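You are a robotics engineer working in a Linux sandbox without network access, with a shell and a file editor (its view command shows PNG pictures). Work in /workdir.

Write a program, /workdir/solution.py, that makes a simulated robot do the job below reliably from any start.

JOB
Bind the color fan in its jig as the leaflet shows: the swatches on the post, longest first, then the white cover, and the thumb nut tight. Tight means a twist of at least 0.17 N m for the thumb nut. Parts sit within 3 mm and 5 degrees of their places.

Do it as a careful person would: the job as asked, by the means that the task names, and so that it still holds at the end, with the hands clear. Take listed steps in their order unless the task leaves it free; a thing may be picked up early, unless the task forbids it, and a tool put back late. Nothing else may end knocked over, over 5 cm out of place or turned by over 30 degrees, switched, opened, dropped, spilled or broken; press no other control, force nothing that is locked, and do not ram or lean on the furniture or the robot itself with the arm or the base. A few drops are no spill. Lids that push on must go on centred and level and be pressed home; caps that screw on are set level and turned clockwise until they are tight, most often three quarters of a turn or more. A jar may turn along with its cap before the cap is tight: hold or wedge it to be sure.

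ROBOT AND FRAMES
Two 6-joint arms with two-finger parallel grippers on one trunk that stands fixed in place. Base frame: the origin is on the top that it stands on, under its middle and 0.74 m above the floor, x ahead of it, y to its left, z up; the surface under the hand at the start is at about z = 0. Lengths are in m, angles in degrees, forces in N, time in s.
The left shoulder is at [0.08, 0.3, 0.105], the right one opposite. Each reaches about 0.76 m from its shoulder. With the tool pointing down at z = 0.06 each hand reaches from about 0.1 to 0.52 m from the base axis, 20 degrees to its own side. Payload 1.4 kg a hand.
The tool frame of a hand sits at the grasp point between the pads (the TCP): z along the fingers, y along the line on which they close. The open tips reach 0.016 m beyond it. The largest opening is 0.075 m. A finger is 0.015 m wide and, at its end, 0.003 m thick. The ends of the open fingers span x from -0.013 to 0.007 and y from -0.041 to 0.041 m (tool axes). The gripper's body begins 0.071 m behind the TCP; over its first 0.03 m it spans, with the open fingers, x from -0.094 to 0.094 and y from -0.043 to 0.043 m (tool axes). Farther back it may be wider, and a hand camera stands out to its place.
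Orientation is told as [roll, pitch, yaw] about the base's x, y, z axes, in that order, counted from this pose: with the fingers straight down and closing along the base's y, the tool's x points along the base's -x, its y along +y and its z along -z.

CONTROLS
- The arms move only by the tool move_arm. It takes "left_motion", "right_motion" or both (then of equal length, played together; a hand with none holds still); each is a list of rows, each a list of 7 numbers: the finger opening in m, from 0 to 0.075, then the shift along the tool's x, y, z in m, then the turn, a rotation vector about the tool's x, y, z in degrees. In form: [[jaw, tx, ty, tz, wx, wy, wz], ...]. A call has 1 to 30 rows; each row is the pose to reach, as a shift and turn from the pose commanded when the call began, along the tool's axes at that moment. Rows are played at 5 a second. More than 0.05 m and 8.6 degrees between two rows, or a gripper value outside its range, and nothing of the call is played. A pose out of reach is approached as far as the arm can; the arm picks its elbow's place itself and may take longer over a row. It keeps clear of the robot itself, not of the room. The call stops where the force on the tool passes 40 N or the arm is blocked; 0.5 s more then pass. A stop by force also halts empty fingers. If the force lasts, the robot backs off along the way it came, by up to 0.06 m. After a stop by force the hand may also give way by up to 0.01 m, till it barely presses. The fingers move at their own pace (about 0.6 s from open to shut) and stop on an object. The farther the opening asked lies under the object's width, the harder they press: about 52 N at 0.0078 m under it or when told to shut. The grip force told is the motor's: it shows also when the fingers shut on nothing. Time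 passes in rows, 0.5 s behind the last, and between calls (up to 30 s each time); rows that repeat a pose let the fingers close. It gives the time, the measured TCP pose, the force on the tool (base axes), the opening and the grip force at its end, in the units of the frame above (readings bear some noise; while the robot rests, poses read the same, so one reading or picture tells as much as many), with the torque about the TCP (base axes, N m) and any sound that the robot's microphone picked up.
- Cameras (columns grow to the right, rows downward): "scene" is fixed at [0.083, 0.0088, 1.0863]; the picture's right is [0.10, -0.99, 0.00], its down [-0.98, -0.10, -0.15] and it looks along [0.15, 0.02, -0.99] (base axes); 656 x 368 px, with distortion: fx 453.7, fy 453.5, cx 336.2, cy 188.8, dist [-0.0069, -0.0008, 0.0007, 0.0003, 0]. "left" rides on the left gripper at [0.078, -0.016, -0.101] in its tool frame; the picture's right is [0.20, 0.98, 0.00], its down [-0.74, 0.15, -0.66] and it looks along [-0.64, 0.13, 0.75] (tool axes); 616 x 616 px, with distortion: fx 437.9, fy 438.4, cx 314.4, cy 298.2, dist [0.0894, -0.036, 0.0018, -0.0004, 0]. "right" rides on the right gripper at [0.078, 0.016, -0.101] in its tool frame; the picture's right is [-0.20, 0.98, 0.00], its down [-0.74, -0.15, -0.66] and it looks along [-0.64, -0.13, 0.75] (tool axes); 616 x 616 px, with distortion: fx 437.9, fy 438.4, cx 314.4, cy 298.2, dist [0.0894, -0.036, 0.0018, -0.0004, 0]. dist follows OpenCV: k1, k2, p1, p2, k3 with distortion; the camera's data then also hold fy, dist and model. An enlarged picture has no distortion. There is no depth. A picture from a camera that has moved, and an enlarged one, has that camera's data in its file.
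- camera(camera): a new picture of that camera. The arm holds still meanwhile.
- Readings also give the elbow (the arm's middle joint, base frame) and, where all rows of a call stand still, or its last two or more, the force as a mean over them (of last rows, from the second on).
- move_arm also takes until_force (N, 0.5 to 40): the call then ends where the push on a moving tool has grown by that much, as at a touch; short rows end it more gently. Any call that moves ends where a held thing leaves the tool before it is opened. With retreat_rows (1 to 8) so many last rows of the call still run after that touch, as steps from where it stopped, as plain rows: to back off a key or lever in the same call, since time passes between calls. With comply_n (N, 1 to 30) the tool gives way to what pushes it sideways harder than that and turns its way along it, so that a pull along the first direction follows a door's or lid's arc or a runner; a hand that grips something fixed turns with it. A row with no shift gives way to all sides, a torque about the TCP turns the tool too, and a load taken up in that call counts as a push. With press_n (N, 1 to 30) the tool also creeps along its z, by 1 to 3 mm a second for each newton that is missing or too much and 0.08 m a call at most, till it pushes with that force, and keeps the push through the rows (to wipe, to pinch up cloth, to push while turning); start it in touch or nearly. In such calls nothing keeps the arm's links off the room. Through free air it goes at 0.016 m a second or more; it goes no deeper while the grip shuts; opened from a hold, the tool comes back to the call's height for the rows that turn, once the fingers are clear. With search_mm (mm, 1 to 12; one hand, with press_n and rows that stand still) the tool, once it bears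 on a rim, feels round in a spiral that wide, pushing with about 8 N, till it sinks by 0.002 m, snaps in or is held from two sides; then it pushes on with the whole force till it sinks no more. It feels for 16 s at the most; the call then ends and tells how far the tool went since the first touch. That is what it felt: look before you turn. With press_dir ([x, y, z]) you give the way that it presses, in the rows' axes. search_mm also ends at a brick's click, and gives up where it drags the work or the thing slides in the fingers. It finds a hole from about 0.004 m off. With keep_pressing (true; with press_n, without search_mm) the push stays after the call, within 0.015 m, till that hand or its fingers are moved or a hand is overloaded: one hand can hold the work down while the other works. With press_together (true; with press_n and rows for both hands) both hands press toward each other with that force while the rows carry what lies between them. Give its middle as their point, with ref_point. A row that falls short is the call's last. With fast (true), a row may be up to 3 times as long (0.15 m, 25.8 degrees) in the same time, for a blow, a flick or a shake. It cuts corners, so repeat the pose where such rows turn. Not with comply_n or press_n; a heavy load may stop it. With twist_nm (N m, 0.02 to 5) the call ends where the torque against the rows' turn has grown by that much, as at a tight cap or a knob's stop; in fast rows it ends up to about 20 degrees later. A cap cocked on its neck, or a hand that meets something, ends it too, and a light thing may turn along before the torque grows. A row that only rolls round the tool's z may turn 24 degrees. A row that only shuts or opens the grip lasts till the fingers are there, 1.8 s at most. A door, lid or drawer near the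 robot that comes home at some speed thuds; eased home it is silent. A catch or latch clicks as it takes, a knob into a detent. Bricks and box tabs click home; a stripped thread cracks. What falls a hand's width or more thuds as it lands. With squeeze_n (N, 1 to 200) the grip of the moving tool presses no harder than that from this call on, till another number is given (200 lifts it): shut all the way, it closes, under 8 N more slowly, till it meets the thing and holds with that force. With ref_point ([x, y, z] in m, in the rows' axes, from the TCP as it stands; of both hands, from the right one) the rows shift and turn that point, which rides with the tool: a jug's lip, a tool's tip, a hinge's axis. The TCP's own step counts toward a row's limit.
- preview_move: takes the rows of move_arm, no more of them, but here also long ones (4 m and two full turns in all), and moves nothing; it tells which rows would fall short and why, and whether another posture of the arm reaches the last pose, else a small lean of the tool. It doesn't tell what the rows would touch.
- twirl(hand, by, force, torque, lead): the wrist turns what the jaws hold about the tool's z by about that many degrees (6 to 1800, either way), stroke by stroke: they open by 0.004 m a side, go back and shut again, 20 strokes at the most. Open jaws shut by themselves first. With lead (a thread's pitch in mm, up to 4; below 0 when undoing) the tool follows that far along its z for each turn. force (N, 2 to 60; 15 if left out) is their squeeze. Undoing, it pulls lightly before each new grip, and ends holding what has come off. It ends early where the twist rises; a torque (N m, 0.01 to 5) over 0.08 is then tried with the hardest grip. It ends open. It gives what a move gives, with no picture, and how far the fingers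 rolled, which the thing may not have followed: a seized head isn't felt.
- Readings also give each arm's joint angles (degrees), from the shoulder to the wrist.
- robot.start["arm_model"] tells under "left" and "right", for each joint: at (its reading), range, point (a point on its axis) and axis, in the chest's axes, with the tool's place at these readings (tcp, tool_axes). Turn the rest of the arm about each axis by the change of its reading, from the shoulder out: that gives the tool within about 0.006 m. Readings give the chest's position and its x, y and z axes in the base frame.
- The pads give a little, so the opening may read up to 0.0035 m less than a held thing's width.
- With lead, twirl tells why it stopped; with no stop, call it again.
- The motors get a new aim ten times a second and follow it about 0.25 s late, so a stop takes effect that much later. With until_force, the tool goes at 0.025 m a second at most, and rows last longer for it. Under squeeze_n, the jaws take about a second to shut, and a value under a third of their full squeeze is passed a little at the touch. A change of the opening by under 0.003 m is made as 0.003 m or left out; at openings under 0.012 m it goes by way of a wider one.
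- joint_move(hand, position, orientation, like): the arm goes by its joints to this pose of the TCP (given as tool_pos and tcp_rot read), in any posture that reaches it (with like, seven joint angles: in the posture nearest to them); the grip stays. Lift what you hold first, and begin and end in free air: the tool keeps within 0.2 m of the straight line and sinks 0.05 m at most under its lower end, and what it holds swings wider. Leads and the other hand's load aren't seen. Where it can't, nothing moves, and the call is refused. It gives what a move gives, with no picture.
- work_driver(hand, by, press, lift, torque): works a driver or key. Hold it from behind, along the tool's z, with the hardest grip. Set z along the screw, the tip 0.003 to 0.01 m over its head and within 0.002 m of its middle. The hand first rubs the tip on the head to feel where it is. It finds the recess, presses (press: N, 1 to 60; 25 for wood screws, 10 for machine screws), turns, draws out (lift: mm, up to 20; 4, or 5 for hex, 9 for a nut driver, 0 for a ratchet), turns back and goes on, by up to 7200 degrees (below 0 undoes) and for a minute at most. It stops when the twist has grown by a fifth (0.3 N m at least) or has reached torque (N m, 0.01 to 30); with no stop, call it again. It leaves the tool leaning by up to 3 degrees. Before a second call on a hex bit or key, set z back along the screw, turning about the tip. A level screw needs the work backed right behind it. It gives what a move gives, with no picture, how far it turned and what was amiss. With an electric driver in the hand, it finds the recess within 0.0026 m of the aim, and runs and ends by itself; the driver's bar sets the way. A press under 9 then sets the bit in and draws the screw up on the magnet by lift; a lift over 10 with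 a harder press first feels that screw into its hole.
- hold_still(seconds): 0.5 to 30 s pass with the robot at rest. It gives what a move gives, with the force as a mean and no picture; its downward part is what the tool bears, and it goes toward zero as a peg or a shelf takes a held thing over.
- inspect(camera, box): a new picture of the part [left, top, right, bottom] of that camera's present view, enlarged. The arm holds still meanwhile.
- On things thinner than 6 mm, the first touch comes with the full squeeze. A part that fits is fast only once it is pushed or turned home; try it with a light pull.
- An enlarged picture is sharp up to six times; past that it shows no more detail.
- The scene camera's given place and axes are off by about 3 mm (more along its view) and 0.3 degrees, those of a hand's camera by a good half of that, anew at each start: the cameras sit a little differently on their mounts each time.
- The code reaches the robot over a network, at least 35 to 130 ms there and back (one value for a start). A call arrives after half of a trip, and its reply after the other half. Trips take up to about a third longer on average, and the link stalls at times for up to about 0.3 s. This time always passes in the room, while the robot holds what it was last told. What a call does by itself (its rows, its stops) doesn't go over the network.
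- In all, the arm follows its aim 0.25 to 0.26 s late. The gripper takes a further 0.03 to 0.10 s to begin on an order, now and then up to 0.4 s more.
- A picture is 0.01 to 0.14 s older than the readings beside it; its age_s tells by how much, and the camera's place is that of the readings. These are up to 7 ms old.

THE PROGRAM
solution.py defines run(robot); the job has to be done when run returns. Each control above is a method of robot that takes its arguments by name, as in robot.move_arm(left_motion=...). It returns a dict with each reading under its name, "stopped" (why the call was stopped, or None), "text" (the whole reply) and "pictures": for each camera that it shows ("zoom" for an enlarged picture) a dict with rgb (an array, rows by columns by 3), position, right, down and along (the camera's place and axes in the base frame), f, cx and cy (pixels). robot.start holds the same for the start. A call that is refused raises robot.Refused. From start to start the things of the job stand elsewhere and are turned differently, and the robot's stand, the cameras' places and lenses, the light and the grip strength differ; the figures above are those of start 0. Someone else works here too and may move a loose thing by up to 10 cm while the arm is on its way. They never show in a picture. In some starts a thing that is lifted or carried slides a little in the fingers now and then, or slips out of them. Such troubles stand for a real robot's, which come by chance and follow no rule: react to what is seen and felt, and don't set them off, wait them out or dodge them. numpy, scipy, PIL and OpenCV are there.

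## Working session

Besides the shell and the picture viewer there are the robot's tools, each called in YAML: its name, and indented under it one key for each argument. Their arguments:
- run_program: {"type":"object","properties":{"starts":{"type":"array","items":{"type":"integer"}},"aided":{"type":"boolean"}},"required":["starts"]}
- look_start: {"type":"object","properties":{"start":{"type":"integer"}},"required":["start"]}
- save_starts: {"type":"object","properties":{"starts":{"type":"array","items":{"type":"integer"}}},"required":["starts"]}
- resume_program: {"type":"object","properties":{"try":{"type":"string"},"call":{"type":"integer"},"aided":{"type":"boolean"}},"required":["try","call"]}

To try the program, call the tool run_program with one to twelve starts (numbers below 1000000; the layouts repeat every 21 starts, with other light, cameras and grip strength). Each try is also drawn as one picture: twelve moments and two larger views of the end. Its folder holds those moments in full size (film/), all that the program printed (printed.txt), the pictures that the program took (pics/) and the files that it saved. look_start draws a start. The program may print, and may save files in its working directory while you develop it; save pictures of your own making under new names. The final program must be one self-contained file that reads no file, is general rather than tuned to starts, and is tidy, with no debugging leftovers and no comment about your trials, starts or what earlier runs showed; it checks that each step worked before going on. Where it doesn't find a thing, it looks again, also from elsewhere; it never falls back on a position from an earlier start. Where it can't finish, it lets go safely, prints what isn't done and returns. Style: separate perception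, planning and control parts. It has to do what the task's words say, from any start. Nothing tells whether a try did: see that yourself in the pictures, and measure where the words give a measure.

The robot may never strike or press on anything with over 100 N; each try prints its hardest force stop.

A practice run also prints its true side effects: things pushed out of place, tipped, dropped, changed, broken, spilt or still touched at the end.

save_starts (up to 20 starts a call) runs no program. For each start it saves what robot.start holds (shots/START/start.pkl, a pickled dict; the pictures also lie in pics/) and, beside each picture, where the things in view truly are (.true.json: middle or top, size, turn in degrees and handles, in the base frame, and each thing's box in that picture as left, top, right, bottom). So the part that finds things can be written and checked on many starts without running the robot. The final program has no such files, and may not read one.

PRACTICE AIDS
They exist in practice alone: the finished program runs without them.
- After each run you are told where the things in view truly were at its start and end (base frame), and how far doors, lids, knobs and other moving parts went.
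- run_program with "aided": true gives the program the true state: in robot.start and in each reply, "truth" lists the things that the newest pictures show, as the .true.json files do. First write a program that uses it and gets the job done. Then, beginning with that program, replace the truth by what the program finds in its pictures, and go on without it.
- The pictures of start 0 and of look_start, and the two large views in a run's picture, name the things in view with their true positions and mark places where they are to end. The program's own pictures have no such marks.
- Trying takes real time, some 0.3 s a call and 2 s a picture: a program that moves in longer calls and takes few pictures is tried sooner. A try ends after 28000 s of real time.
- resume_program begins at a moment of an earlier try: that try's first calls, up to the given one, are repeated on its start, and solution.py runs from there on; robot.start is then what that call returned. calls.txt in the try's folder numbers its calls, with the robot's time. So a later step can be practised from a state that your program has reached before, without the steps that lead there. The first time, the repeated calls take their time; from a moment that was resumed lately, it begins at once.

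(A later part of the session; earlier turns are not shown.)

```bash
cd /workdir; grep -E "PLAN|locate|follow|Trouble|held \[.*depth|SEATED" runs/022_start11/log.txt | awk '/PLAN blue/{exit} 1' | cut -c1-135; echo == 2;  grep -E "PLAN|locate|Trouble|held \[.*depth|SEATED" runs/022_start2/log.txt | grep -B4 -A6 Trouble | cut -c1-135
```

```text
#16 PLAN red swatch right x15 h0 p30 r0 d2.5 
 locate p1 (561 -448 13.9 y-77.6 l1.0) 0.95 br 16/16 en 29/42 ho 24/24 si 166/166
 follow (565 -449 13.9 y-77.5 l0.5) tips [12.9 -4.  18.7] p2 1.00 br 18/18 en 41/42 ho 24/24 si 166/166
 follow (566 -448 13.5 y-77.3 l0.6) tips [15.3 -1.2  8.2] p3 1.00 br 18/18 en 42/42 ho 24/24 si 166/166
 follow (563 -447 10.3 y-77.2 l0.8) tips [17.7  2.4  3.2] p4 0.99 br 18/18 en 40/42 ho 24/24 si 163/164
 follow (566 -447 14.4 y-77.3 l0.6) tips [14.7 -4.3 -7.8] p5 0.97 br 18/18 en 36/42 ho 24/24 si 158/159
 follow (563 -447 10.1 y-77.2 l0.9) tips [15.8  1.6  7.8] p6 1.00 br 18/18 en 42/42 ho 24/24 si 165/166
 follow (565 -446 13.3 y-77.3 l0.5) tips [13.9 -1.8 -5.3] p7 0.97 br 18/18 en 36/42 ho 24/24 si 163/165
Trouble: the hand does not get to the red swatch.
#37 PLAN red swatch right x0 h-180 p-20 r0 d2.5 
 locate p8 (563 -446 12.6 y-77.0 l0.6) 1.00 en 21/21 ho 24/24 si 95/95
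 follow (562 -446 11.4 y-76.9 l0.3) tips [ 0.5  0.9 23.4] p9 1.00 en 21/21 ho 24/24 si 87/87
 follow (562 -445 11.7 y-77.0 l0.4) tips [-1.7 -0.3  6.5] p10 1.00 en 21/21 ho 24/24 si 81/81
 follow (562 -446 11.5 y-77.1 l0.4) tips [-1.1  0.8  2.6] p11 1.00 en 21/21 ho 24/24 si 81/81
 follow (562 -447 11.4 y-77.1 l0.4) tips [-0.9  1.5 -0. ] p12 1.00 en 21/21 ho 24/24 si 80/80
 held [  1.16   0.08  15.34 depth 3.0 p14 1.00 en 16/16 ho 24/24 si 25/25
 SEATED True red swatch [  0.80  -0.62   2.54 |  1.15  0.43  0.01] p20 0.91 en 19/21 ho 18/24 si 87/91 t=74
#69 PLAN orange swatch right x0 h-180 p-0 r0 d2.5 
 locate p21 (272 23 16.9 y-68.6 l1.2) 1.00 en 21/21 ho 24/24 si 70/70
 follow (272 24 15.4 y-68.6 l1.0) tips [ 1.   0.1 16. ] p22 1.00 en 21/21 ho 24/24 si 81/81
 follow (273 24 15.5 y-68.7 l1.3) tips [ 0.2 -0.9  5.1] p23 1.00 en 21/21 ho 24/24 si 81/81
 follow (273 24 15.6 y-68.7 l1.3) tips [ 0.1 -0.  -2.1] p24 1.00 en 21/21 ho 24/24 si 82/82
Trouble: stopped in row 4 (right hand): the held thing left the tool; the commanded pose is now the measured one.
#83 PLAN orange swatch left x15 h0 p40 r0 d-0.0 
 locate p26 (275 23 15.9 y-68.1 l0.5) 1.00 br 17/17 en 33/33 ho 24/24 si 152/152
 follow (273 25 11.8 y-68.1 l0.2) tips [17.2  0.5 28.9] p27 1.00 br 18/18 en 41/42 ho 24/24 si 152/152
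   ! follow the orange swatch is not where it was a moment ago
Trouble: the orange swatch is not where it was a moment ago.
#98 PLAN orange swatch right x50 h-180 p-10 r0 d2.5 
 locate p29 (273 22 15.7 y-67.9 l1.0) 1.00 en 21/21 ho 24/24 si 132/132
 follow (272 23 14.8 y-67.9 l0.9) tips [51.4  0.2 21.1] p30 1.00 en 21/21 ho 24/24 si 133/133
 follow (273 22 14.6 y-68.0 l1.0) tips [48.7 -0.4  6.2] p31 1.00 en 21/21 ho 24/24 si 129/129
 follow (274 22 14.4 y-68.1 l1.0) tips [49.1 -0.9 -0.5] p32 1.00 en 21/21 ho 24/24 si 129/129
 follow (274 21 14.9 y-68.2 l1.0) tips [49.9 -0.8 -4.8] p33 1.00 en 21/21 ho 24/24 si 131/131
 follow (274 22 14.7 y-68.1 l1.0) tips [50.2 -0.2 -3.3] p34 1.00 en 21/21 ho 24/24 si 131/131
 follow (274 21 15.1 y-68.1 l1.0) tips [50.   0.2 -2.2] p35 1.00 en 21/21 ho 24/24 si 131/131
 held [-49.21  -0.14   5.35 depth 2.8 p37 1.00 en 18/18 ho 24/24 si 22/22
 SEATED True orange swatch [  0.19   0.05   0.42 |  0.31  0.24 -0.12] p41 0.94 en 18/21 ho 19/24 si 130/133 t=164
#132 PLAN yellow swatch right x0 h-180 p-0 r0 d2.5 
 locate p42 (149 -34 16.3 y-68.6 l1.4) 1.00 en 21/21 ho 24/24 si 72/72
 follow (150 -35 13.5 y-68.6 l1.1) tips [-3.1 -0.4 18.6] p43 1.00 en 21/21 ho 24/24 si 76/76
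 follow (151 -36 13.5 y-68.7 l1.4) tips [-1.5 -2.3  4.7] p44 1.00 en 21/21 ho 24/24 si 79/79
 follow (150 -36 13.7 y-68.6 l1.3) tips [-0.7  0.8 -1.3] p45 1.00 en 21/21 ho 24/24 si 81/81
 follow (150 -35 13.6 y-68.6 l1.4) tips [ 0.8 -0.2 -3.6] p46 1.00 en 21/21 ho 24/24 si 83/83
 follow (150 -36 13.6 y-68.7 l1.3) tips [ 1.1 -0.4 -3.9] p47 1.00 en 21/21 ho 24/24 si 83/83
 follow (150 -36 13.7 y-68.7 l1.4) tips [ 0.3  0.1 -2.4] p48 1.00 en 21/21 ho 24/24 si 83/83
 held [ -0.24   0.02  13.43 depth 2.6 p50 1.00 en 18/18 ho 24/24 si 25/25
 held [ -0.45   0.02  13.74 depth 2.7 p52 1.00 en 18/18 ho 24/24 si 24/24
 SEATED True yellow swatch [  0.34   0.22   0.64 |  0.16 -0.29 -0.08] p55 0.94 en 21/21 ho 16/24 si 79/79 t=210
#170 PLAN green swatch right x35 h-9 p40 r11 d5.7 (380 -300 0.0 y-45.0 l0.0)
 locate p56 (637 -453 12.4 y-77.5 l0.3) 0.89 en 21/21 ho 6/24 si 113/113
 follow (637 -453 11.9 y-77.4 l0.4) tips [37.8  0.3 26.2] p57 0.90 br 18/18 en 22/42 ho 24/24 si 124/124
 follow (637 -452 11.5 y-77.3 l0.5) tips [38.3 -0.5  8. ] p58 1.00 br 18/18 en 42/42 ho 24/24 si 124/124
 follow (637 -452 11.9 y-77.4 l0.4) tips [35.7 -0.   2.6] p59 0.98 br 18/18 en 38/42 ho 24/24 si 123/124
 follow (637 -451 12.9 y-77.3 l0.3) tips [35.5  0.3 -2.6] p60 0.91 br 18/18 en 32/42 ho 24/24 si 113/121
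 follow (636 -451 12.0 y-77.4 l0.4) tips [34.6 -0.  -1.3] p61 0.93 br 18/18 en 34/42 ho 24/24 si 117/124
 follow (636 -452 11.5 y-77.4 l0.4) tips [33.6 -0.  -0.2] p62 0.94 br 18/18 en 35/42 ho 24/24 si 119/124
Trouble: the fingers missed the green swatch.
#191 PLAN green swatch right x0 h-9 p40 r11 d5.7 (380 -300 0.0 y-45.0 l0.0)
 locate p63 (642 -440 6.4 y-73.1 l1.1) 0.82 br 1/1 en 15/21 ho 2/24 si 115/117
 follow (649 -449 14.6 y-73.0 l0.2) tips [-11.   -8.   14.8] p64 0.89 br 19/19 en 23/42 ho 24/24 si 121/124
 follow (647 -452 13.2 y-73.3 l0.1) tips [-5.5  5.9 14.3] p65 0.89 br 19/19 en 22/42 ho 23/24 si 101/101
 follow (647 -452 12.6 y-73.3 l0.3) tips [-1.2  2.3  5.3] p66 0.93 br 19/19 en 29/42 ho 24/24 si 122/124
 follow (647 -452 12.4 y-73.4 l0.3) tips [0.3 1.6 2.9] p67 0.93 br 19/19 en 28/42 ho 24/24 si 123/124
 follow (647 -452 12.6 y-73.4 l0.2) tips [0.4 1.6 2.8] p68 0.93 br 19/19 en 29/42 ho 24/24 si 123/124
 follow (647 -453 12.6 y-73.4 l0.3) tips [0.4 1.5 2.8] p69 0.93 br 19/19 en 29/42 ho 24/24 si 123/124
 held [  1.60  -1.11  16.80 depth 5.3 p71 0.66 br 15/15 en 20/37 ho 4/24 si 49/57
#218 PLAN green swatch right x15 h0 p10 r0 d-0.0 
 locate p72 (382 -297 -2.7 y-43.6 l0.7) 0.98 en 41/42 ho 24/24 si 121/124
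 follow (382 -297 -2.3 y-43.4 l0.2) tips [17.  -0.7 27.7] p73 0.98 en 42/42 ho 24/24 si 120/124
 follow (382 -296 -2.2 y-43.3 l0.3) tips [16.2 -1.1  8.3] p74 1.00 br 10/10 en 42/42 ho 24/24 si 124/124
 follow (382 -296 -2.4 y-43.3 l0.3) tips [14.1 -0.4  1.6] p75 0.99 br 13/13 en 42/42 ho 24/24 si 122/124
Trouble: stopped in row 7 (right hand): the held thing left the tool; the commanded pose is now the measured one.
#231 PLAN green swatch right x15 h0 p10 r0 d-0.0 
 locate p76 (374 -284 -1.6 y-54.2 l0.2) 0.99 en 22/22 ho 24/24 si 122/124
#233 PLAN green swatch right x15 h0 p10 r0 d-0.0 
 locate p77 (374 -283 -1.7 y-54.1 l0.2) 0.98 en 42/42 ho 24/24 si 121/124
 follow (374 -283 -2.1 y-54.0 l0.0) tips [12.9  0.5 28. ] p78 0.98 en 42/42 ho 24/24 si 121/124
 follow (374 -284 -2.0 y-54.2 l0.1) tips [13.6  0.6  8.6] p79 0.99 br 12/12 en 42/42 ho 24/24 si 121/124
 follow (374 -285 -2.1 y-54.3 l0.2) tips [15.2  1.1  1.7] p80 1.00 br 13/13 en 42/42 ho 24/24 si 123/124
 held [ 15.19   0.11  15.13 depth -0.7 p82 0.98 br 13/13 en 19/21 ho 24/24 si 32/32
 SEATED True green swatch [ -0.23   0.19   0.34 | -0.21 -0.01 -0.11] p86 0.93 en 41/42 ho 16/24 si 120/124 t=336
== 2
#12 PLAN red swatch right x20 h-180 p-0 r0 d2.5 
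 locate p1 (248 -271 12.8 y-110.9 l0.7) 1.00 en 21/21 ho 24/24 si 90/90
Trouble: stopped in row 6 (right hand): the held thing left the tool; the commanded pose is now the measured one.
#28 PLAN red swatch right x20 h-180 p10 r0 d-0.0 
 locate p5 (252 -264 11.8 y-111.7 l0.7) 1.00 en 21/21 ho 24/24 si 95/95
 held [-18.77  -0.02  20.29 depth -0.1 p10 1.00 en 19/19 ho 24/24 si 29/29
 SEATED True red swatch [  0.45  -0.08   1.58 |  0.80 -2.12 -0.35] p14 0.80 en 18/21 ho 10/24 si 80/90 t=62
#54 PLAN orange swatch left x15 h0 p10 r0 d2.5 
 locate p16 (316 218 13.8 y-93.8 l0.4) 0.99 en 40/42 ho 24/24 si 152/152
```

```bash
cd /workdir; cat > dev/c.sh <<'E'
#!/bin/bash
# usage: c.sh run first last
sed -n "$2,$3p" /workdir/runs/$1/calls.log | sed -e 's/stopped in row/ROW/g; s/ (the readings are from after the stop)//; s/; the commanded pose is now the measured one//g; s/^ *[0-9.]* //; s/move_arm //; s/ T \[[^]]*\]//' | cut -c1-${4:-260}
E
chmod +x dev/c.sh; dev/c.sh 022_start8 183 190 330; echo; dev/c.sh 022_start11 183 190; python dev/v.py 022_start9 46 50 11; mv m.png m1.png; python dev/v.py 022_start11 28 62 63; python -c "
import cv2,numpy as np
cv2.imwrite('m.png',np.vstack([cv2.imread('m1.png'),cv2.imread('m.png')]))"
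```

```text
183 camera {'camera': 'right'}
184 227.7 r 5x jaw 50 [-14.3, -8.6, 34.6] [0.3, -0.3, -0.4]  -> [142.3, -371.4, 49.7] [0.8, 18.8, -103.2] F [0.6, -1.0, 0.5] q [-70.3, -12.9, 139.5, 68.9, 79.3, 31.5] 49.5 0.1  
185 camera {'camera': 'right'}
186 229.3 r 5x jaw 50 [-5.1, -1.2, 13.8] [0.4, -0.2, 0.2]  -> [141.6, -370.8, 44.1] [0.8, 18.8, -103.1] F [1.1, 0.2, 0.7] q [-70.5, -12.4, 140.6, 67.4, 79.3, 31.3] 49.5 0.1  right hand out of reach, approached as far as the arm can: row 4 (row 4: the arm would meet the robot's body; short by 0.006 m and 0.0 degrees)
187 camera {'camera': 'right'}
188 230.5 r 6x jaw 50 [-6.1, -0.5, 16.0] [0.5, -0.2, 0.3]  -> [141.6, -370.8, 44.1] [0.8, 18.8, -103.1] F [0.8, 0.2, 0.7] q [-70.5, -12.4, 140.6, 67.4, 79.3, 31.3] 49.5 0.1  right hand out of reach, approached as far as the arm can: row 2 (row 2: the arm would meet the robot's body; short by 0.006 m and 0.0 degrees)
189 camera {'camera': 'right'}
190 231.7 r 6x jaw 50 [-6.1, -0.5, 16.0] [0.6, -0.3, 0.3]  -> [141.9, -371.1, 42.7] [0.8, 18.8, -103.1] F [-0.1, 0.5, 0.4] q [-70.4, -12.2, 140.7, 67.0, 79.3, 31.4] 49.5 0.1  right hand out of reach, approached as far as the arm can: row 2 (row 2: the arm would meet the robot's body; short by 0.005 m and 0.0 degrees)

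183 229.9 r 2x jaw 50 [-2.0, 0.3, -3.0] [-0.3, 0.1, 0.1]  -> [639.7, -472.4, 18.0] [10.0, -39.4, -75.7] F [11.4, -1.7, 0.0] q [-11.8, 64.2, 35.6, 50.6, 119.0, 52.5] 49.9 0.2  
184 camera {'camera': 'right'}
185 230.8 r 1x jaw 50 [-1.7, 0.3, -1.5] [-0.3, 0.0, 0.1]  -> [639.1, -472.0, 18.6] [10.4, -39.3, -75.9] F [-0.4, 0.6, -1.6] q [-11.8, 63.4, 37.2, 49.7, 118.8, 52.5] 49.9 0.1  
186 camera {'camera': 'right'}
187 231.8 r 1x jaw 50 [-1.6, 0.0, -0.2] [-0.0, -0.1, 0.1]  -> [639.6, -473.4, 21.9] [10.5, -39.4, -76.0] F [-13.8, 3.6, -2.3] q [-12.0, 63.7, 35.8, 50.6, 118.8, 52.5] 49.9 0.0  
188 233.2 r 3x jaw 0 [0.0, 0.0, 0.0] [0.0, 0.0, 0.0]  -> [641.8, -473.9, 26.9] [11.6, -40.2, -76.7] F [-1.4, 0.4, -0.2] q [-11.9, 62.7, 37.2, 49.1, 119.1, 52.3] 0.0 41.2  
189 235.0 r 3x jaw 50 [0.0, 0.0, 0.0] [0.0, 0.0, 0.0]  -> [640.4, -473.0, 24.8] [10.9, -39.6, -76.1] F [-0.2, 0.5, -0.2] q [-11.9, 63.3, 36.1, 50.2, 118.8, 52.3] 50.3 0.0  
190 236.6 r 5x jaw 50 [-12.3, 2.5, -10.7] [0.0, -0.1, 0.3]  -> [642.1, -474.1, 40.2] [10.8, -39.6, -76.1] F [-2.2, 0.3, 1.1] q [-12.0, 66.1, 27.2, 56.5, 118.8, 52.3] 50.3 0.1  
```

View /workdir/m.png

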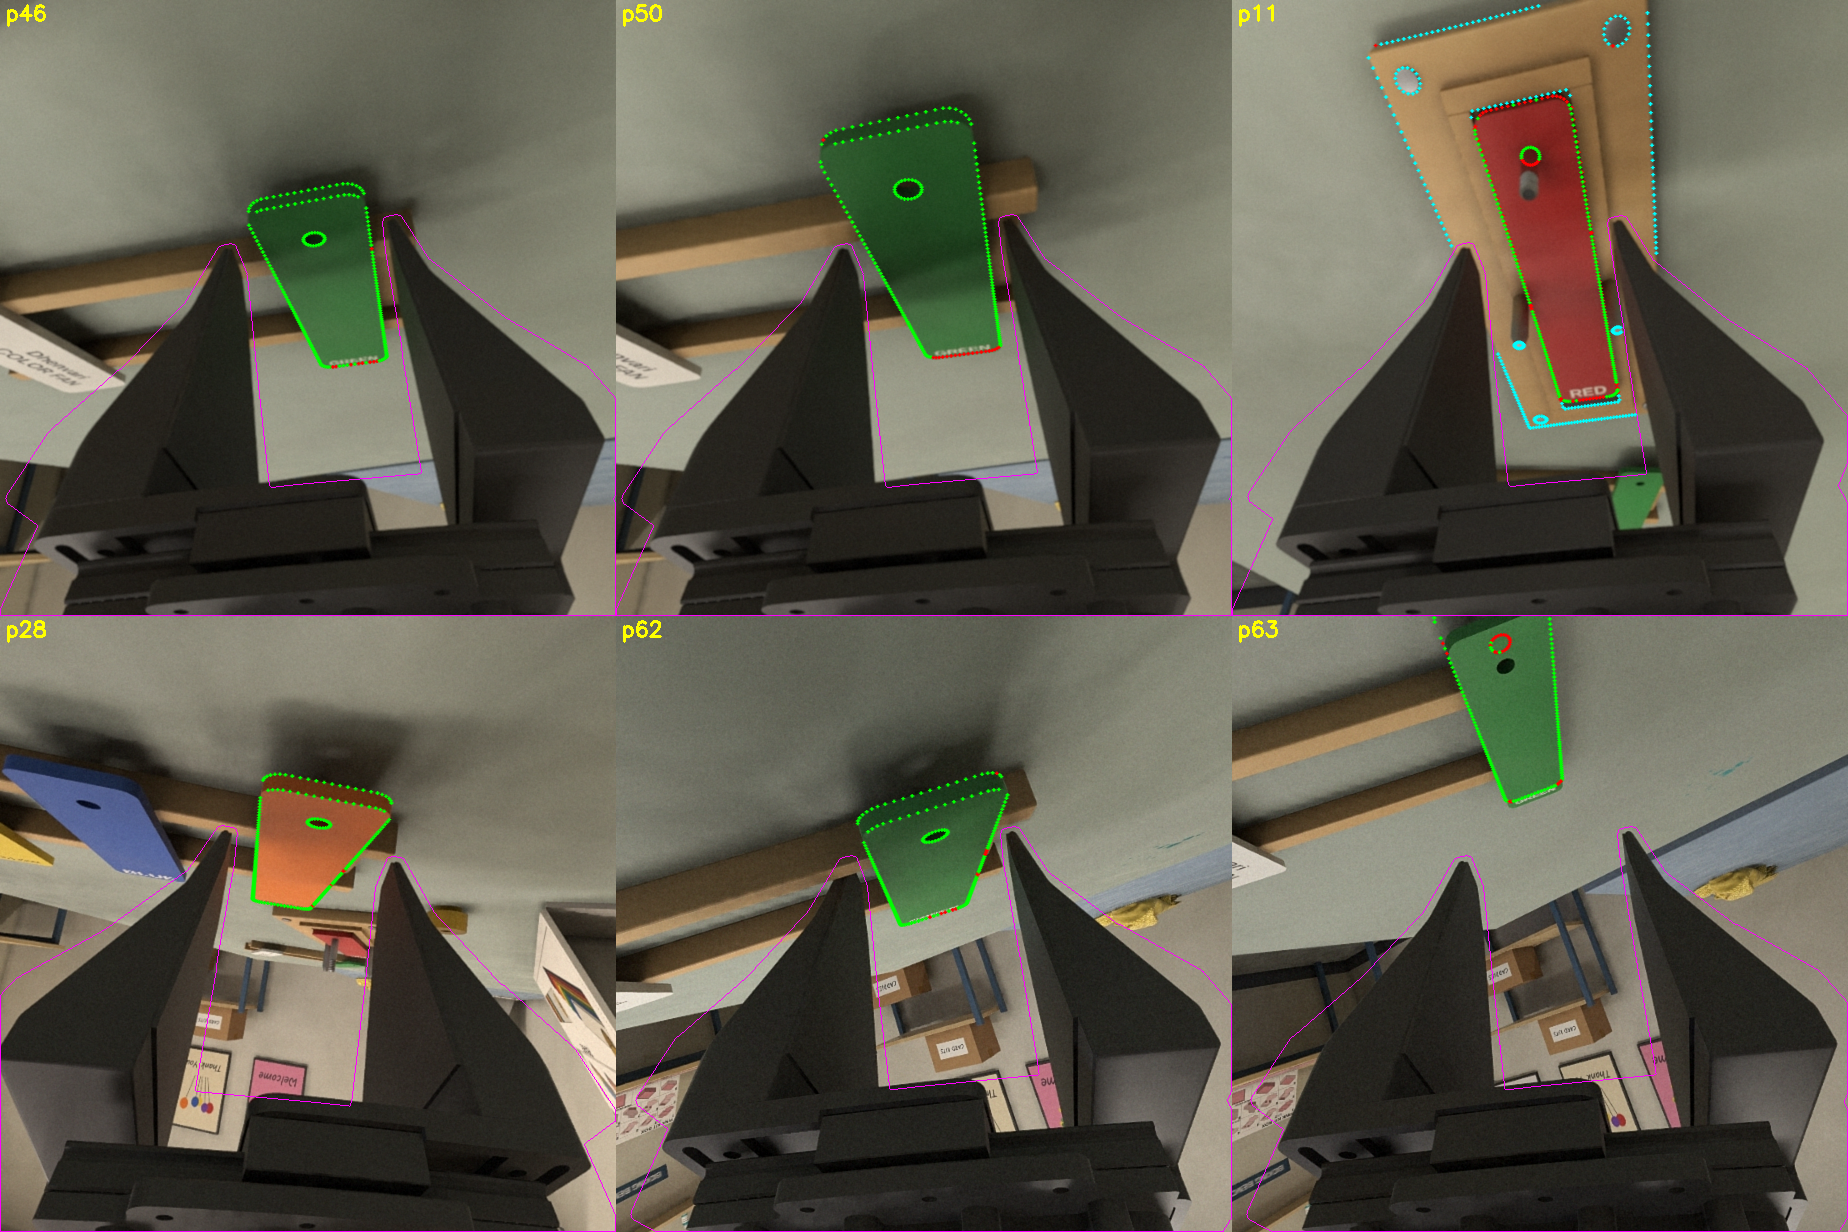

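```bash
cd /workdir; dev/c.sh 022_start11 22 36 | grep -v camera; echo;  dev/c.sh 022_start11 173 183 | grep -v camera; echo; dev/c.sh 022_start11 191 210 | grep -v camera
```

```text
23 25.5 r 5x jaw 50 [14.5, -3.7, 32.5] [3.6, 1.6, -1.5]  -> [563.5, -449.9, 43.9] [-3.1, -29.2, -76.7] F [8.4, -0.6, 0.4] q [-11.9, 62.5, 28.4, 78.7, 117.6, 63.0] 49.9 0.0  
25 27.2 r 4x jaw 50 [3.6, 3.7, 9.7] [0.2, -0.3, -0.2]  -> [568.4, -450.7, 33.2] [-3.5, -29.4, -76.4] F [7.0, -0.6, -1.3] q [-11.8, 65.7, 24.7, 79.5, 117.9, 63.0] 49.9 0.0  
27 28.7 r 3x jaw 50 [4.1, 1.3, 6.8] [0.0, -0.2, -0.1]  -> [569.7, -450.8, 24.9] [-3.6, -29.7, -76.3] F [-8.4, 1.0, -0.8] q [-11.7, 65.4, 27.2, 77.3, 118.2, 63.0] 49.9 0.0  
29 29.8 r 2x jaw 50 [3.4, -1.9, 1.6] [0.1, 0.1, -0.3]  -> [565.1, -449.9, 18.1] [-4.0, -29.5, -76.2] F [-6.0, 1.0, -2.6] q [-11.7, 62.5, 34.5, 73.4, 118.2, 63.1] 49.9 0.1  
31 31.1 r 3x jaw 50 [-4.1, 2.9, -7.0] [-0.5, -0.2, 0.1]  -> [568.6, -449.4, 29.3] [-3.9, -29.5, -75.8] F [-9.0, 1.4, -0.6] q [-11.6, 65.8, 25.4, 78.9, 118.2, 62.7] 49.9 0.0  
33 32.4 r 3x jaw 50 [4.3, -1.0, 6.3] [0.2, 0.1, 0.1]  -> [566.4, -448.0, 19.5] [-4.2, -29.3, -75.7] F [0.2, -0.3, -1.4] q [-11.5, 63.2, 32.7, 74.5, 118.1, 62.9] 49.9 0.1  
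35 33.5 r 2x jaw 50 [-3.5, 1.1, -4.4] [-0.3, -0.2, 0.4]  -> [570.6, -449.2, 27.5] [-3.1, -29.9, -76.3] F [5.3, -1.8, 1.2] q [-11.5, 64.4, 28.6, 76.3, 118.3, 63.0] 49.9 0.0  
36 34.9 r 4x jaw 50 [-6.6, 0.8, -10.8] [-0.0, 0.1, -0.3]  -> [569.8, -449.3, 36.4] [-3.7, -29.7, -76.0] F [4.1, -0.6, -0.1] q [-11.5, 68.8, 17.7, 83.4, 118.3, 62.9] 49.9 0.1  

173 222.7 r 3x jaw 50 [-32.1, -9.8, 24.2] [1.8, -3.8, 18.6]  -> [637.9, -469.5, 80.7] [13.8, -40.2, -76.4] F [10.2, -2.1, 2.2] q [-11.9, 59.5, 31.5, 55.7, 117.5, 51.0] 49.9 0.0  
175 224.7 r 5x jaw 50 [20.7, -7.0, 32.4] [2.8, 1.0, 0.2]  -> [641.5, -477.0, 45.1] [11.6, -39.2, -76.9] F [0.7, -0.9, 0.8] q [-12.4, 66.3, 25.6, 57.5, 118.2, 52.5] 49.9 0.0  
177 226.6 r 6x jaw 50 [12.4, -2.4, 11.5] [0.5, 0.1, -0.6]  -> [640.5, -476.3, 26.8] [10.8, -39.1, -76.2] F [-10.1, 2.2, -0.7] q [-12.3, 64.8, 32.6, 52.6, 118.3, 52.4] 49.9 0.1  
179 227.9 r 3x jaw 50 [6.4, -0.2, 3.8] [0.1, -0.2, -0.3]  -> [640.3, -474.1, 21.9] [10.2, -39.1, -75.9] F [10.4, -1.4, 1.4] q [-12.1, 65.1, 33.0, 52.3, 118.6, 52.5] 49.9 0.1  
181 228.8 r 1x jaw 50 [1.5, -0.1, 1.0] [-0.2, -0.2, 0.0]  -> [640.7, -472.9, 17.7] [10.4, -39.6, -76.0] F [14.1, -1.9, 0.3] q [-11.8, 64.2, 35.9, 50.0, 119.0, 52.5] 50.3 0.2  
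183 229.9 r 2x jaw 50 [-2.0, 0.3, -3.0] [-0.3, 0.1, 0.1]  -> [639.7, -472.4, 18.0] [10.0, -39.4, -75.7] F [11.4, -1.7, 0.0] q [-11.8, 64.2, 35.6, 50.6, 119.0, 52.5] 49.9 0.2  

191 237.9 r 4x jaw 50 [-25.0, 8.4, -27.4] [-2.6, -2.0, 1.8]  -> [644.0, -475.5, 72.0] [15.0, -40.9, -78.9] F [-6.2, 1.5, -2.7] q [-12.1, 61.6, 30.0, 54.7, 118.6, 52.3] 50.3 0.0  
192 241.1 r 2x jaw 50 [22.3, 3.0, -29.2] [2.4, 1.9, -1.5]  -> [632.7, -441.8, 86.6] [11.9, -39.4, -76.8] F [9.3, -1.1, 1.5] q [-8.9, 62.0, 24.2, 64.5, 119.9, 55.7] 50.3 0.0  
194 244.2 r 7x jaw 50 [38.3, 1.7, 29.0] [-1.9, 1.1, -3.8]  -> [633.6, -429.4, 35.3] [9.4, -38.9, -71.6] F [-8.5, 0.7, -1.5] q [-7.9, 57.9, 43.5, 49.9, 118.9, 52.9] 50.3 0.0  
196 245.9 r 5x jaw 50 [-3.0, 4.1, 11.2] [-1.0, -0.2, 0.1]  -> [646.2, -432.9, 32.7] [11.4, -39.4, -72.0] F [2.6, 0.7, -0.6] q [-8.2, 60.2, 40.4, 48.6, 118.0, 51.8] 50.3 0.0  
198 247.7 r 5x jaw 50 [5.0, -7.0, 11.6] [0.7, 0.3, -0.0]  -> [644.2, -438.2, 23.3] [11.1, -39.0, -72.2] F [-2.9, 0.5, 0.5] q [-8.8, 60.5, 41.8, 47.3, 117.7, 51.7] 50.3 0.1  
200 248.8 r 2x jaw 50 [2.0, -2.5, 3.4] [0.4, -0.1, -0.2]  -> [643.8, -440.5, 20.6] [10.7, -39.2, -71.8] F [-4.8, 0.1, 0.0] q [-9.0, 60.5, 42.4, 46.6, 117.9, 51.2] 50.3 0.1  
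202 249.7 r 1x jaw 50 [1.3, -1.4, 0.9] [0.4, 0.0, 0.0]  -> [643.7, -440.3, 20.7] [10.9, -39.2, -71.9] F [2.4, -0.7, 1.2] q [-9.0, 60.2, 43.1, 46.1, 117.8, 51.2] 50.3 0.1  
204 250.6 r 1x jaw 50 [1.3, -1.4, 0.8] [0.4, 0.0, -0.0]  -> [643.6, -440.7, 20.7] [11.0, -39.6, -72.2] F [5.2, -0.2, 2.2] q [-8.9, 59.9, 43.7, 45.6, 118.3, 51.4] 50.3 0.1  
206 251.8 r 1x jaw 50 [1.3, -1.4, 0.7] [0.4, 0.3, -0.1]  -> [642.8, -440.8, 19.7] [10.3, -39.2, -72.2] F [-12.6, 2.9, -0.1] q [-8.9, 60.9, 41.8, 47.4, 118.4, 51.9] 50.3 0.0  
207 253.2 r 3x jaw 0 [0.0, 0.0, 0.0] [0.0, 0.0, 0.0]  -> [641.6, -440.7, 17.7] [10.1, -39.1, -72.2] F [-0.7, 0.0, 0.3] q [-9.0, 60.7, 42.4, 47.1, 118.4, 51.9] 32.8 58.7  
208 255.1 r 6x jaw 0 [-12.6, 6.3, -14.9] [-0.5, -0.5, 0.7]  -> [640.8, -440.5, 28.1] [9.5, -38.8, -71.9] F [13.3, -0.9, 0.9] q [-8.9, 61.5, 38.3, 51.0, 118.4, 52.0] 32.8 58.9  
209 256.6 r 5x jaw 0 [-30.8, 6.7, -36.6] [-1.3, -1.0, 1.0]  -> [641.6, -440.8, 82.1] [12.3, -39.9, -73.8] F [5.7, -0.8, 2.1] q [-8.9, 62.2, 25.4, 60.9, 118.5, 52.2] 32.8 59.1  
```

```bash
cd /workdir; cat dev/p2_fit.py | sed -n 1,178p
```

```text
# --------------------------------------------------------------------------------------
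# Perception: pictures and the fitting of outlines
# --------------------------------------------------------------------------------------

class Picture:
    """A picture with its camera; `hidden` marks the pixels that the robot itself covers."""

    def __init__(self, data):
        self.rgb = np.ascontiguousarray(data["rgb"], np.float32)
        axes = np.array([data["right"], data["down"], data["along"]]).T
        self.pose = frame(Rotation.from_matrix(axes).as_matrix(), data["position"])
        self.focal = np.array([data["f"], data.get("fy", data["f"])])
        self.centre = np.array([data["cx"], data["cy"]])
        self.dist = data.get("dist")
        self.hidden = np.zeros(self.rgb.shape[:2], np.uint8)

    def pixels(self, points):
        """Where points, given in the camera's frame, appear."""
        xy = points[..., :2] / np.maximum(points[..., 2:], 1e-3)
        if self.dist is not None:
            k1, k2, p1, p2, k3 = self.dist
            x, y = xy[..., 0], xy[..., 1]
            r2 = np.minimum(x * x + y * y, 1.5)
            gain = 1 + r2 * (k1 + r2 * (k2 + r2 * k3))
            xy = np.stack([x * gain + 2 * p1 * x * y + p2 * (r2 + 2 * x * x),
                           y * gain + p1 * (r2 + 2 * y * y) + 2 * p2 * x * y], -1)
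        return np.clip(xy * self.focal + self.centre, -2e4, 2e4)

    def colours(self, pixels):
        grid = pixels.reshape(len(pixels), -1, 2).astype(np.float32)
        found = cv2.remap(self.rgb, grid, None, cv2.INTER_LINEAR, borderMode=cv2.BORDER_REPLICATE)
        return found.reshape(pixels.shape[:-1] + (3,))

    def shows(self, pixels, hidden=None):
        hidden = self.hidden if hidden is None else hidden
        u, v = np.moveaxis(np.rint(pixels).astype(int), -1, 0)
        height, width = hidden.shape
        inside = (u >= 1) & (v >= 1) & (u < width - 1) & (v < height - 1)
        return inside & (hidden[np.clip(v, 0, height - 1), np.clip(u, 0, width - 1)] == 0)

    def table_colour(self):
        """The middle one of the picture's greyish colours."""
        colours = self.rgb[::4, ::4][self.hidden[::4, ::4] == 0]
        high, low = colours.max(1), colours.min(1)
        grey = colours[(high > 50) & (low > 0.66 * high)]
        return np.median(grey, 0) if len(grey) > 100 else np.full(3, 128.0)

    def hide(self, bodies, margin):
        """Mark convex bodies, given in the map's frame, as hidden."""
        self.hidden = self.covered_by([carry(inverse(self.pose), b) for b in bodies], margin)

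    def covered_by(self, bodies, margin=0.0):
        """`hidden` with convex bodies added, each given by points in the camera's frame."""
        mask = self.hidden.copy()
        for body in bodies:
            body = body[body[:, 2] > 0.01]
            if len(body) < 3:
                continue
            hull = cv2.convexHull(np.rint(self.pixels(body)).astype(np.int32))
            cv2.fillConvexPoly(mask, hull, 1)
            width = int(2 * margin * self.focal[0] / body[:, 2].mean())
            if width:
                cv2.polylines(mask, [hull], True, 1, min(width, 200))
        return mask


# Points on edges, with the edge's direction and the way from the inside to the outside.
# `measure` turns colours into a number that falls by about one across such an edge.
Edges = namedtuple("Edges", "name points along outward measure")
Fit = namedtuple("Fit", "pose covariance found expected")


def ring_edges(name, centre, radius, measure, inward=False, count=16):
    outward = circle(1.0, count)
    return Edges(name, centre + radius * outward, np.cross(Z, outward),
                 -outward if inward else outward, measure)


def line_edges(name, start, end, outward, measure, pitch=0.002):
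    start, end = np.array(start, float), np.array(end, float)
    count = max(2, int(np.linalg.norm(end - start) / pitch + 0.3))
    points = start + (np.arange(count)[:, None] + 0.5) / count * (end - start)
    return Edges(name, points, np.tile(unit(end - start), (count, 1)),
                 np.tile(outward, (count, 1)), measure)


def some_edges(edges, keep):
    return edges._replace(points=edges.points[keep], along=edges.along[keep],
                          outward=edges.outward[keep])


def trace_edges(picture, pose, edges, reach, hidden):
    """Search across each edge point, `reach` metres to either side, for the edge in the picture.

    Returns the points in view, the edge's pixels, its normals and which were found.
    """
    points = carry(pose, edges.points)
    pixels = picture.pixels(points)
    along = unit(picture.pixels(carry(pose, edges.points + 1e-4 * edges.along)) - pixels)
    normal = along[:, ::-1] * [1, -1]
    outward = picture.pixels(carry(pose, edges.points + 1e-4 * edges.outward)) - pixels
    normal *= np.where(np.sum(normal * outward, 1) < 0, -1, 1)[:, None]
    seen = (points[:, 2] > 0.02) & picture.shows(pixels + 4 * normal, hidden) \
        & picture.shows(pixels - 4 * normal, hidden)
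    if not seen.any():
        return None
    pixels, along, normal = pixels[seen], along[seen], normal[seen]
    width = np.clip(reach * picture.focal[0] / points[seen, 2], 1.5, 60)[:, None]
    steps = np.arange(-np.ceil(width.max()) - 4, np.ceil(width.max()) + 4.1, 0.5)
    across = pixels[:, None] + steps[:, None] * normal[:, None]
    colours = np.mean([picture.colours(across + k * along[:, None]) for k in (-1.5, 0, 1.5)], 0)
    offsets = np.arange(-3, 3.1, 0.5)
    kernel = -offsets * np.exp(-0.5 * (offsets / 1.2) ** 2)
    kernel /= kernel[kernel > 0].sum()
    fall = cv2.filter2D(edges.measure(colours).astype(np.float32), -1, kernel[None],
                        borderType=cv2.BORDER_REPLICATE)
    peak = np.zeros(fall.shape, bool)
    peak[:, 1:-1] = (fall[:, 1:-1] >= fall[:, :-2]) & (fall[:, 1:-1] > fall[:, 2:])
    usable = peak & (np.abs(steps) <= width) & picture.shows(across, hidden)
    rating = np.where(usable, fall * np.exp(-0.5 * (steps / width) ** 2), 0)
    best = np.clip(rating.argmax(1), 1, len(steps) - 2)
    rows = np.arange(len(best))
    before, top, after = (fall[rows, best + k] for k in (-1, 0, 1))
    fine = 0.25 * (before - after) / np.minimum(before - 2 * top + after, -1e-6)
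    where = steps[best] + np.clip(fine, -0.5, 0.5)
    found = (rating[rows, best] > 0) & (top > 0.15)
    return edges.points[seen], pixels + where[:, None] * normal, normal, found


def fit_outline(picture, outline, prior, covariance, reaches, bodies=(), hidden=None, start=None):
    """The pose of a thing in the camera's frame that lays its edges on those in the picture.

    `outline(eye, reach)` gives the edges as seen from the point `eye` of the thing's frame;
    `bodies` are convex bodies in that frame which hide some of them.
    """
    pose = prior if start is None else start
    belief = np.linalg.inv(covariance)
    result = Fit(pose, covariance, {}, {})
    for reach in reaches:
        mask = picture.covered_by([carry(pose, body) for body in bodies], 0.0007)
        if hidden is not None:
            mask |= hidden
        traced = [(edges.name, trace_edges(picture, pose, edges, reach, mask))
                  for edges in outline(inverse(pose)[:3, 3], reach) if len(edges.points)]
        traced = [(name, trace) for name, trace in traced if trace is not None]
        if not traced:
            break
        names = np.concatenate([[name] * len(trace[0]) for name, trace in traced])
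        points, pixels, normal, found = (np.concatenate(c) for c in zip(*[t for _, t in traced]))
        per_metre = picture.focal[0] / carry(pose, points)[:, 2]

        def misses(guess):
            return np.sum((picture.pixels(carry(guess, points)) - pixels) * normal, 1)

        for share in (1.0, 0.6, 0.4, 0.3, 0.25):
            miss = misses(pose)
            slopes = np.array([misses(pose @ from_step(s * 1e-5)) - miss
                               for s in np.eye(6)]).T / 1e-5
            scale = np.maximum(share * reach * per_metre, 0.7)
            weight = found / (1 + (miss / scale) ** 2) ** 2 / np.maximum(0.5 * scale, 1.0) ** 2
            knowledge = belief + slopes.T @ (slopes * weight[:, None])
            pull = belief @ to_step(inverse(prior) @ pose) + slopes.T @ (weight * miss)
            pose = pose @ from_step(-np.linalg.solve(knowledge, pull))
        good = found & (np.abs(misses(pose)) < np.maximum(0.0004 * per_metre, 1.0))
        kinds = sorted(set(names))
        result = Fit(pose, np.linalg.inv(knowledge),
                     {kind: int(good[names == kind].sum()) for kind in kinds},
                     {kind: int((names == kind).sum()) for kind in kinds})
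    return result


def agreement(fit, *kinds):
    """The share of the expected edge points that were found where the fit puts them."""
    kinds = kinds or fit.expected
    return sum(fit.found.get(k, 0) for k in kinds) / max(1, sum(fit.expected.get(k, 0) for k in kinds))
```

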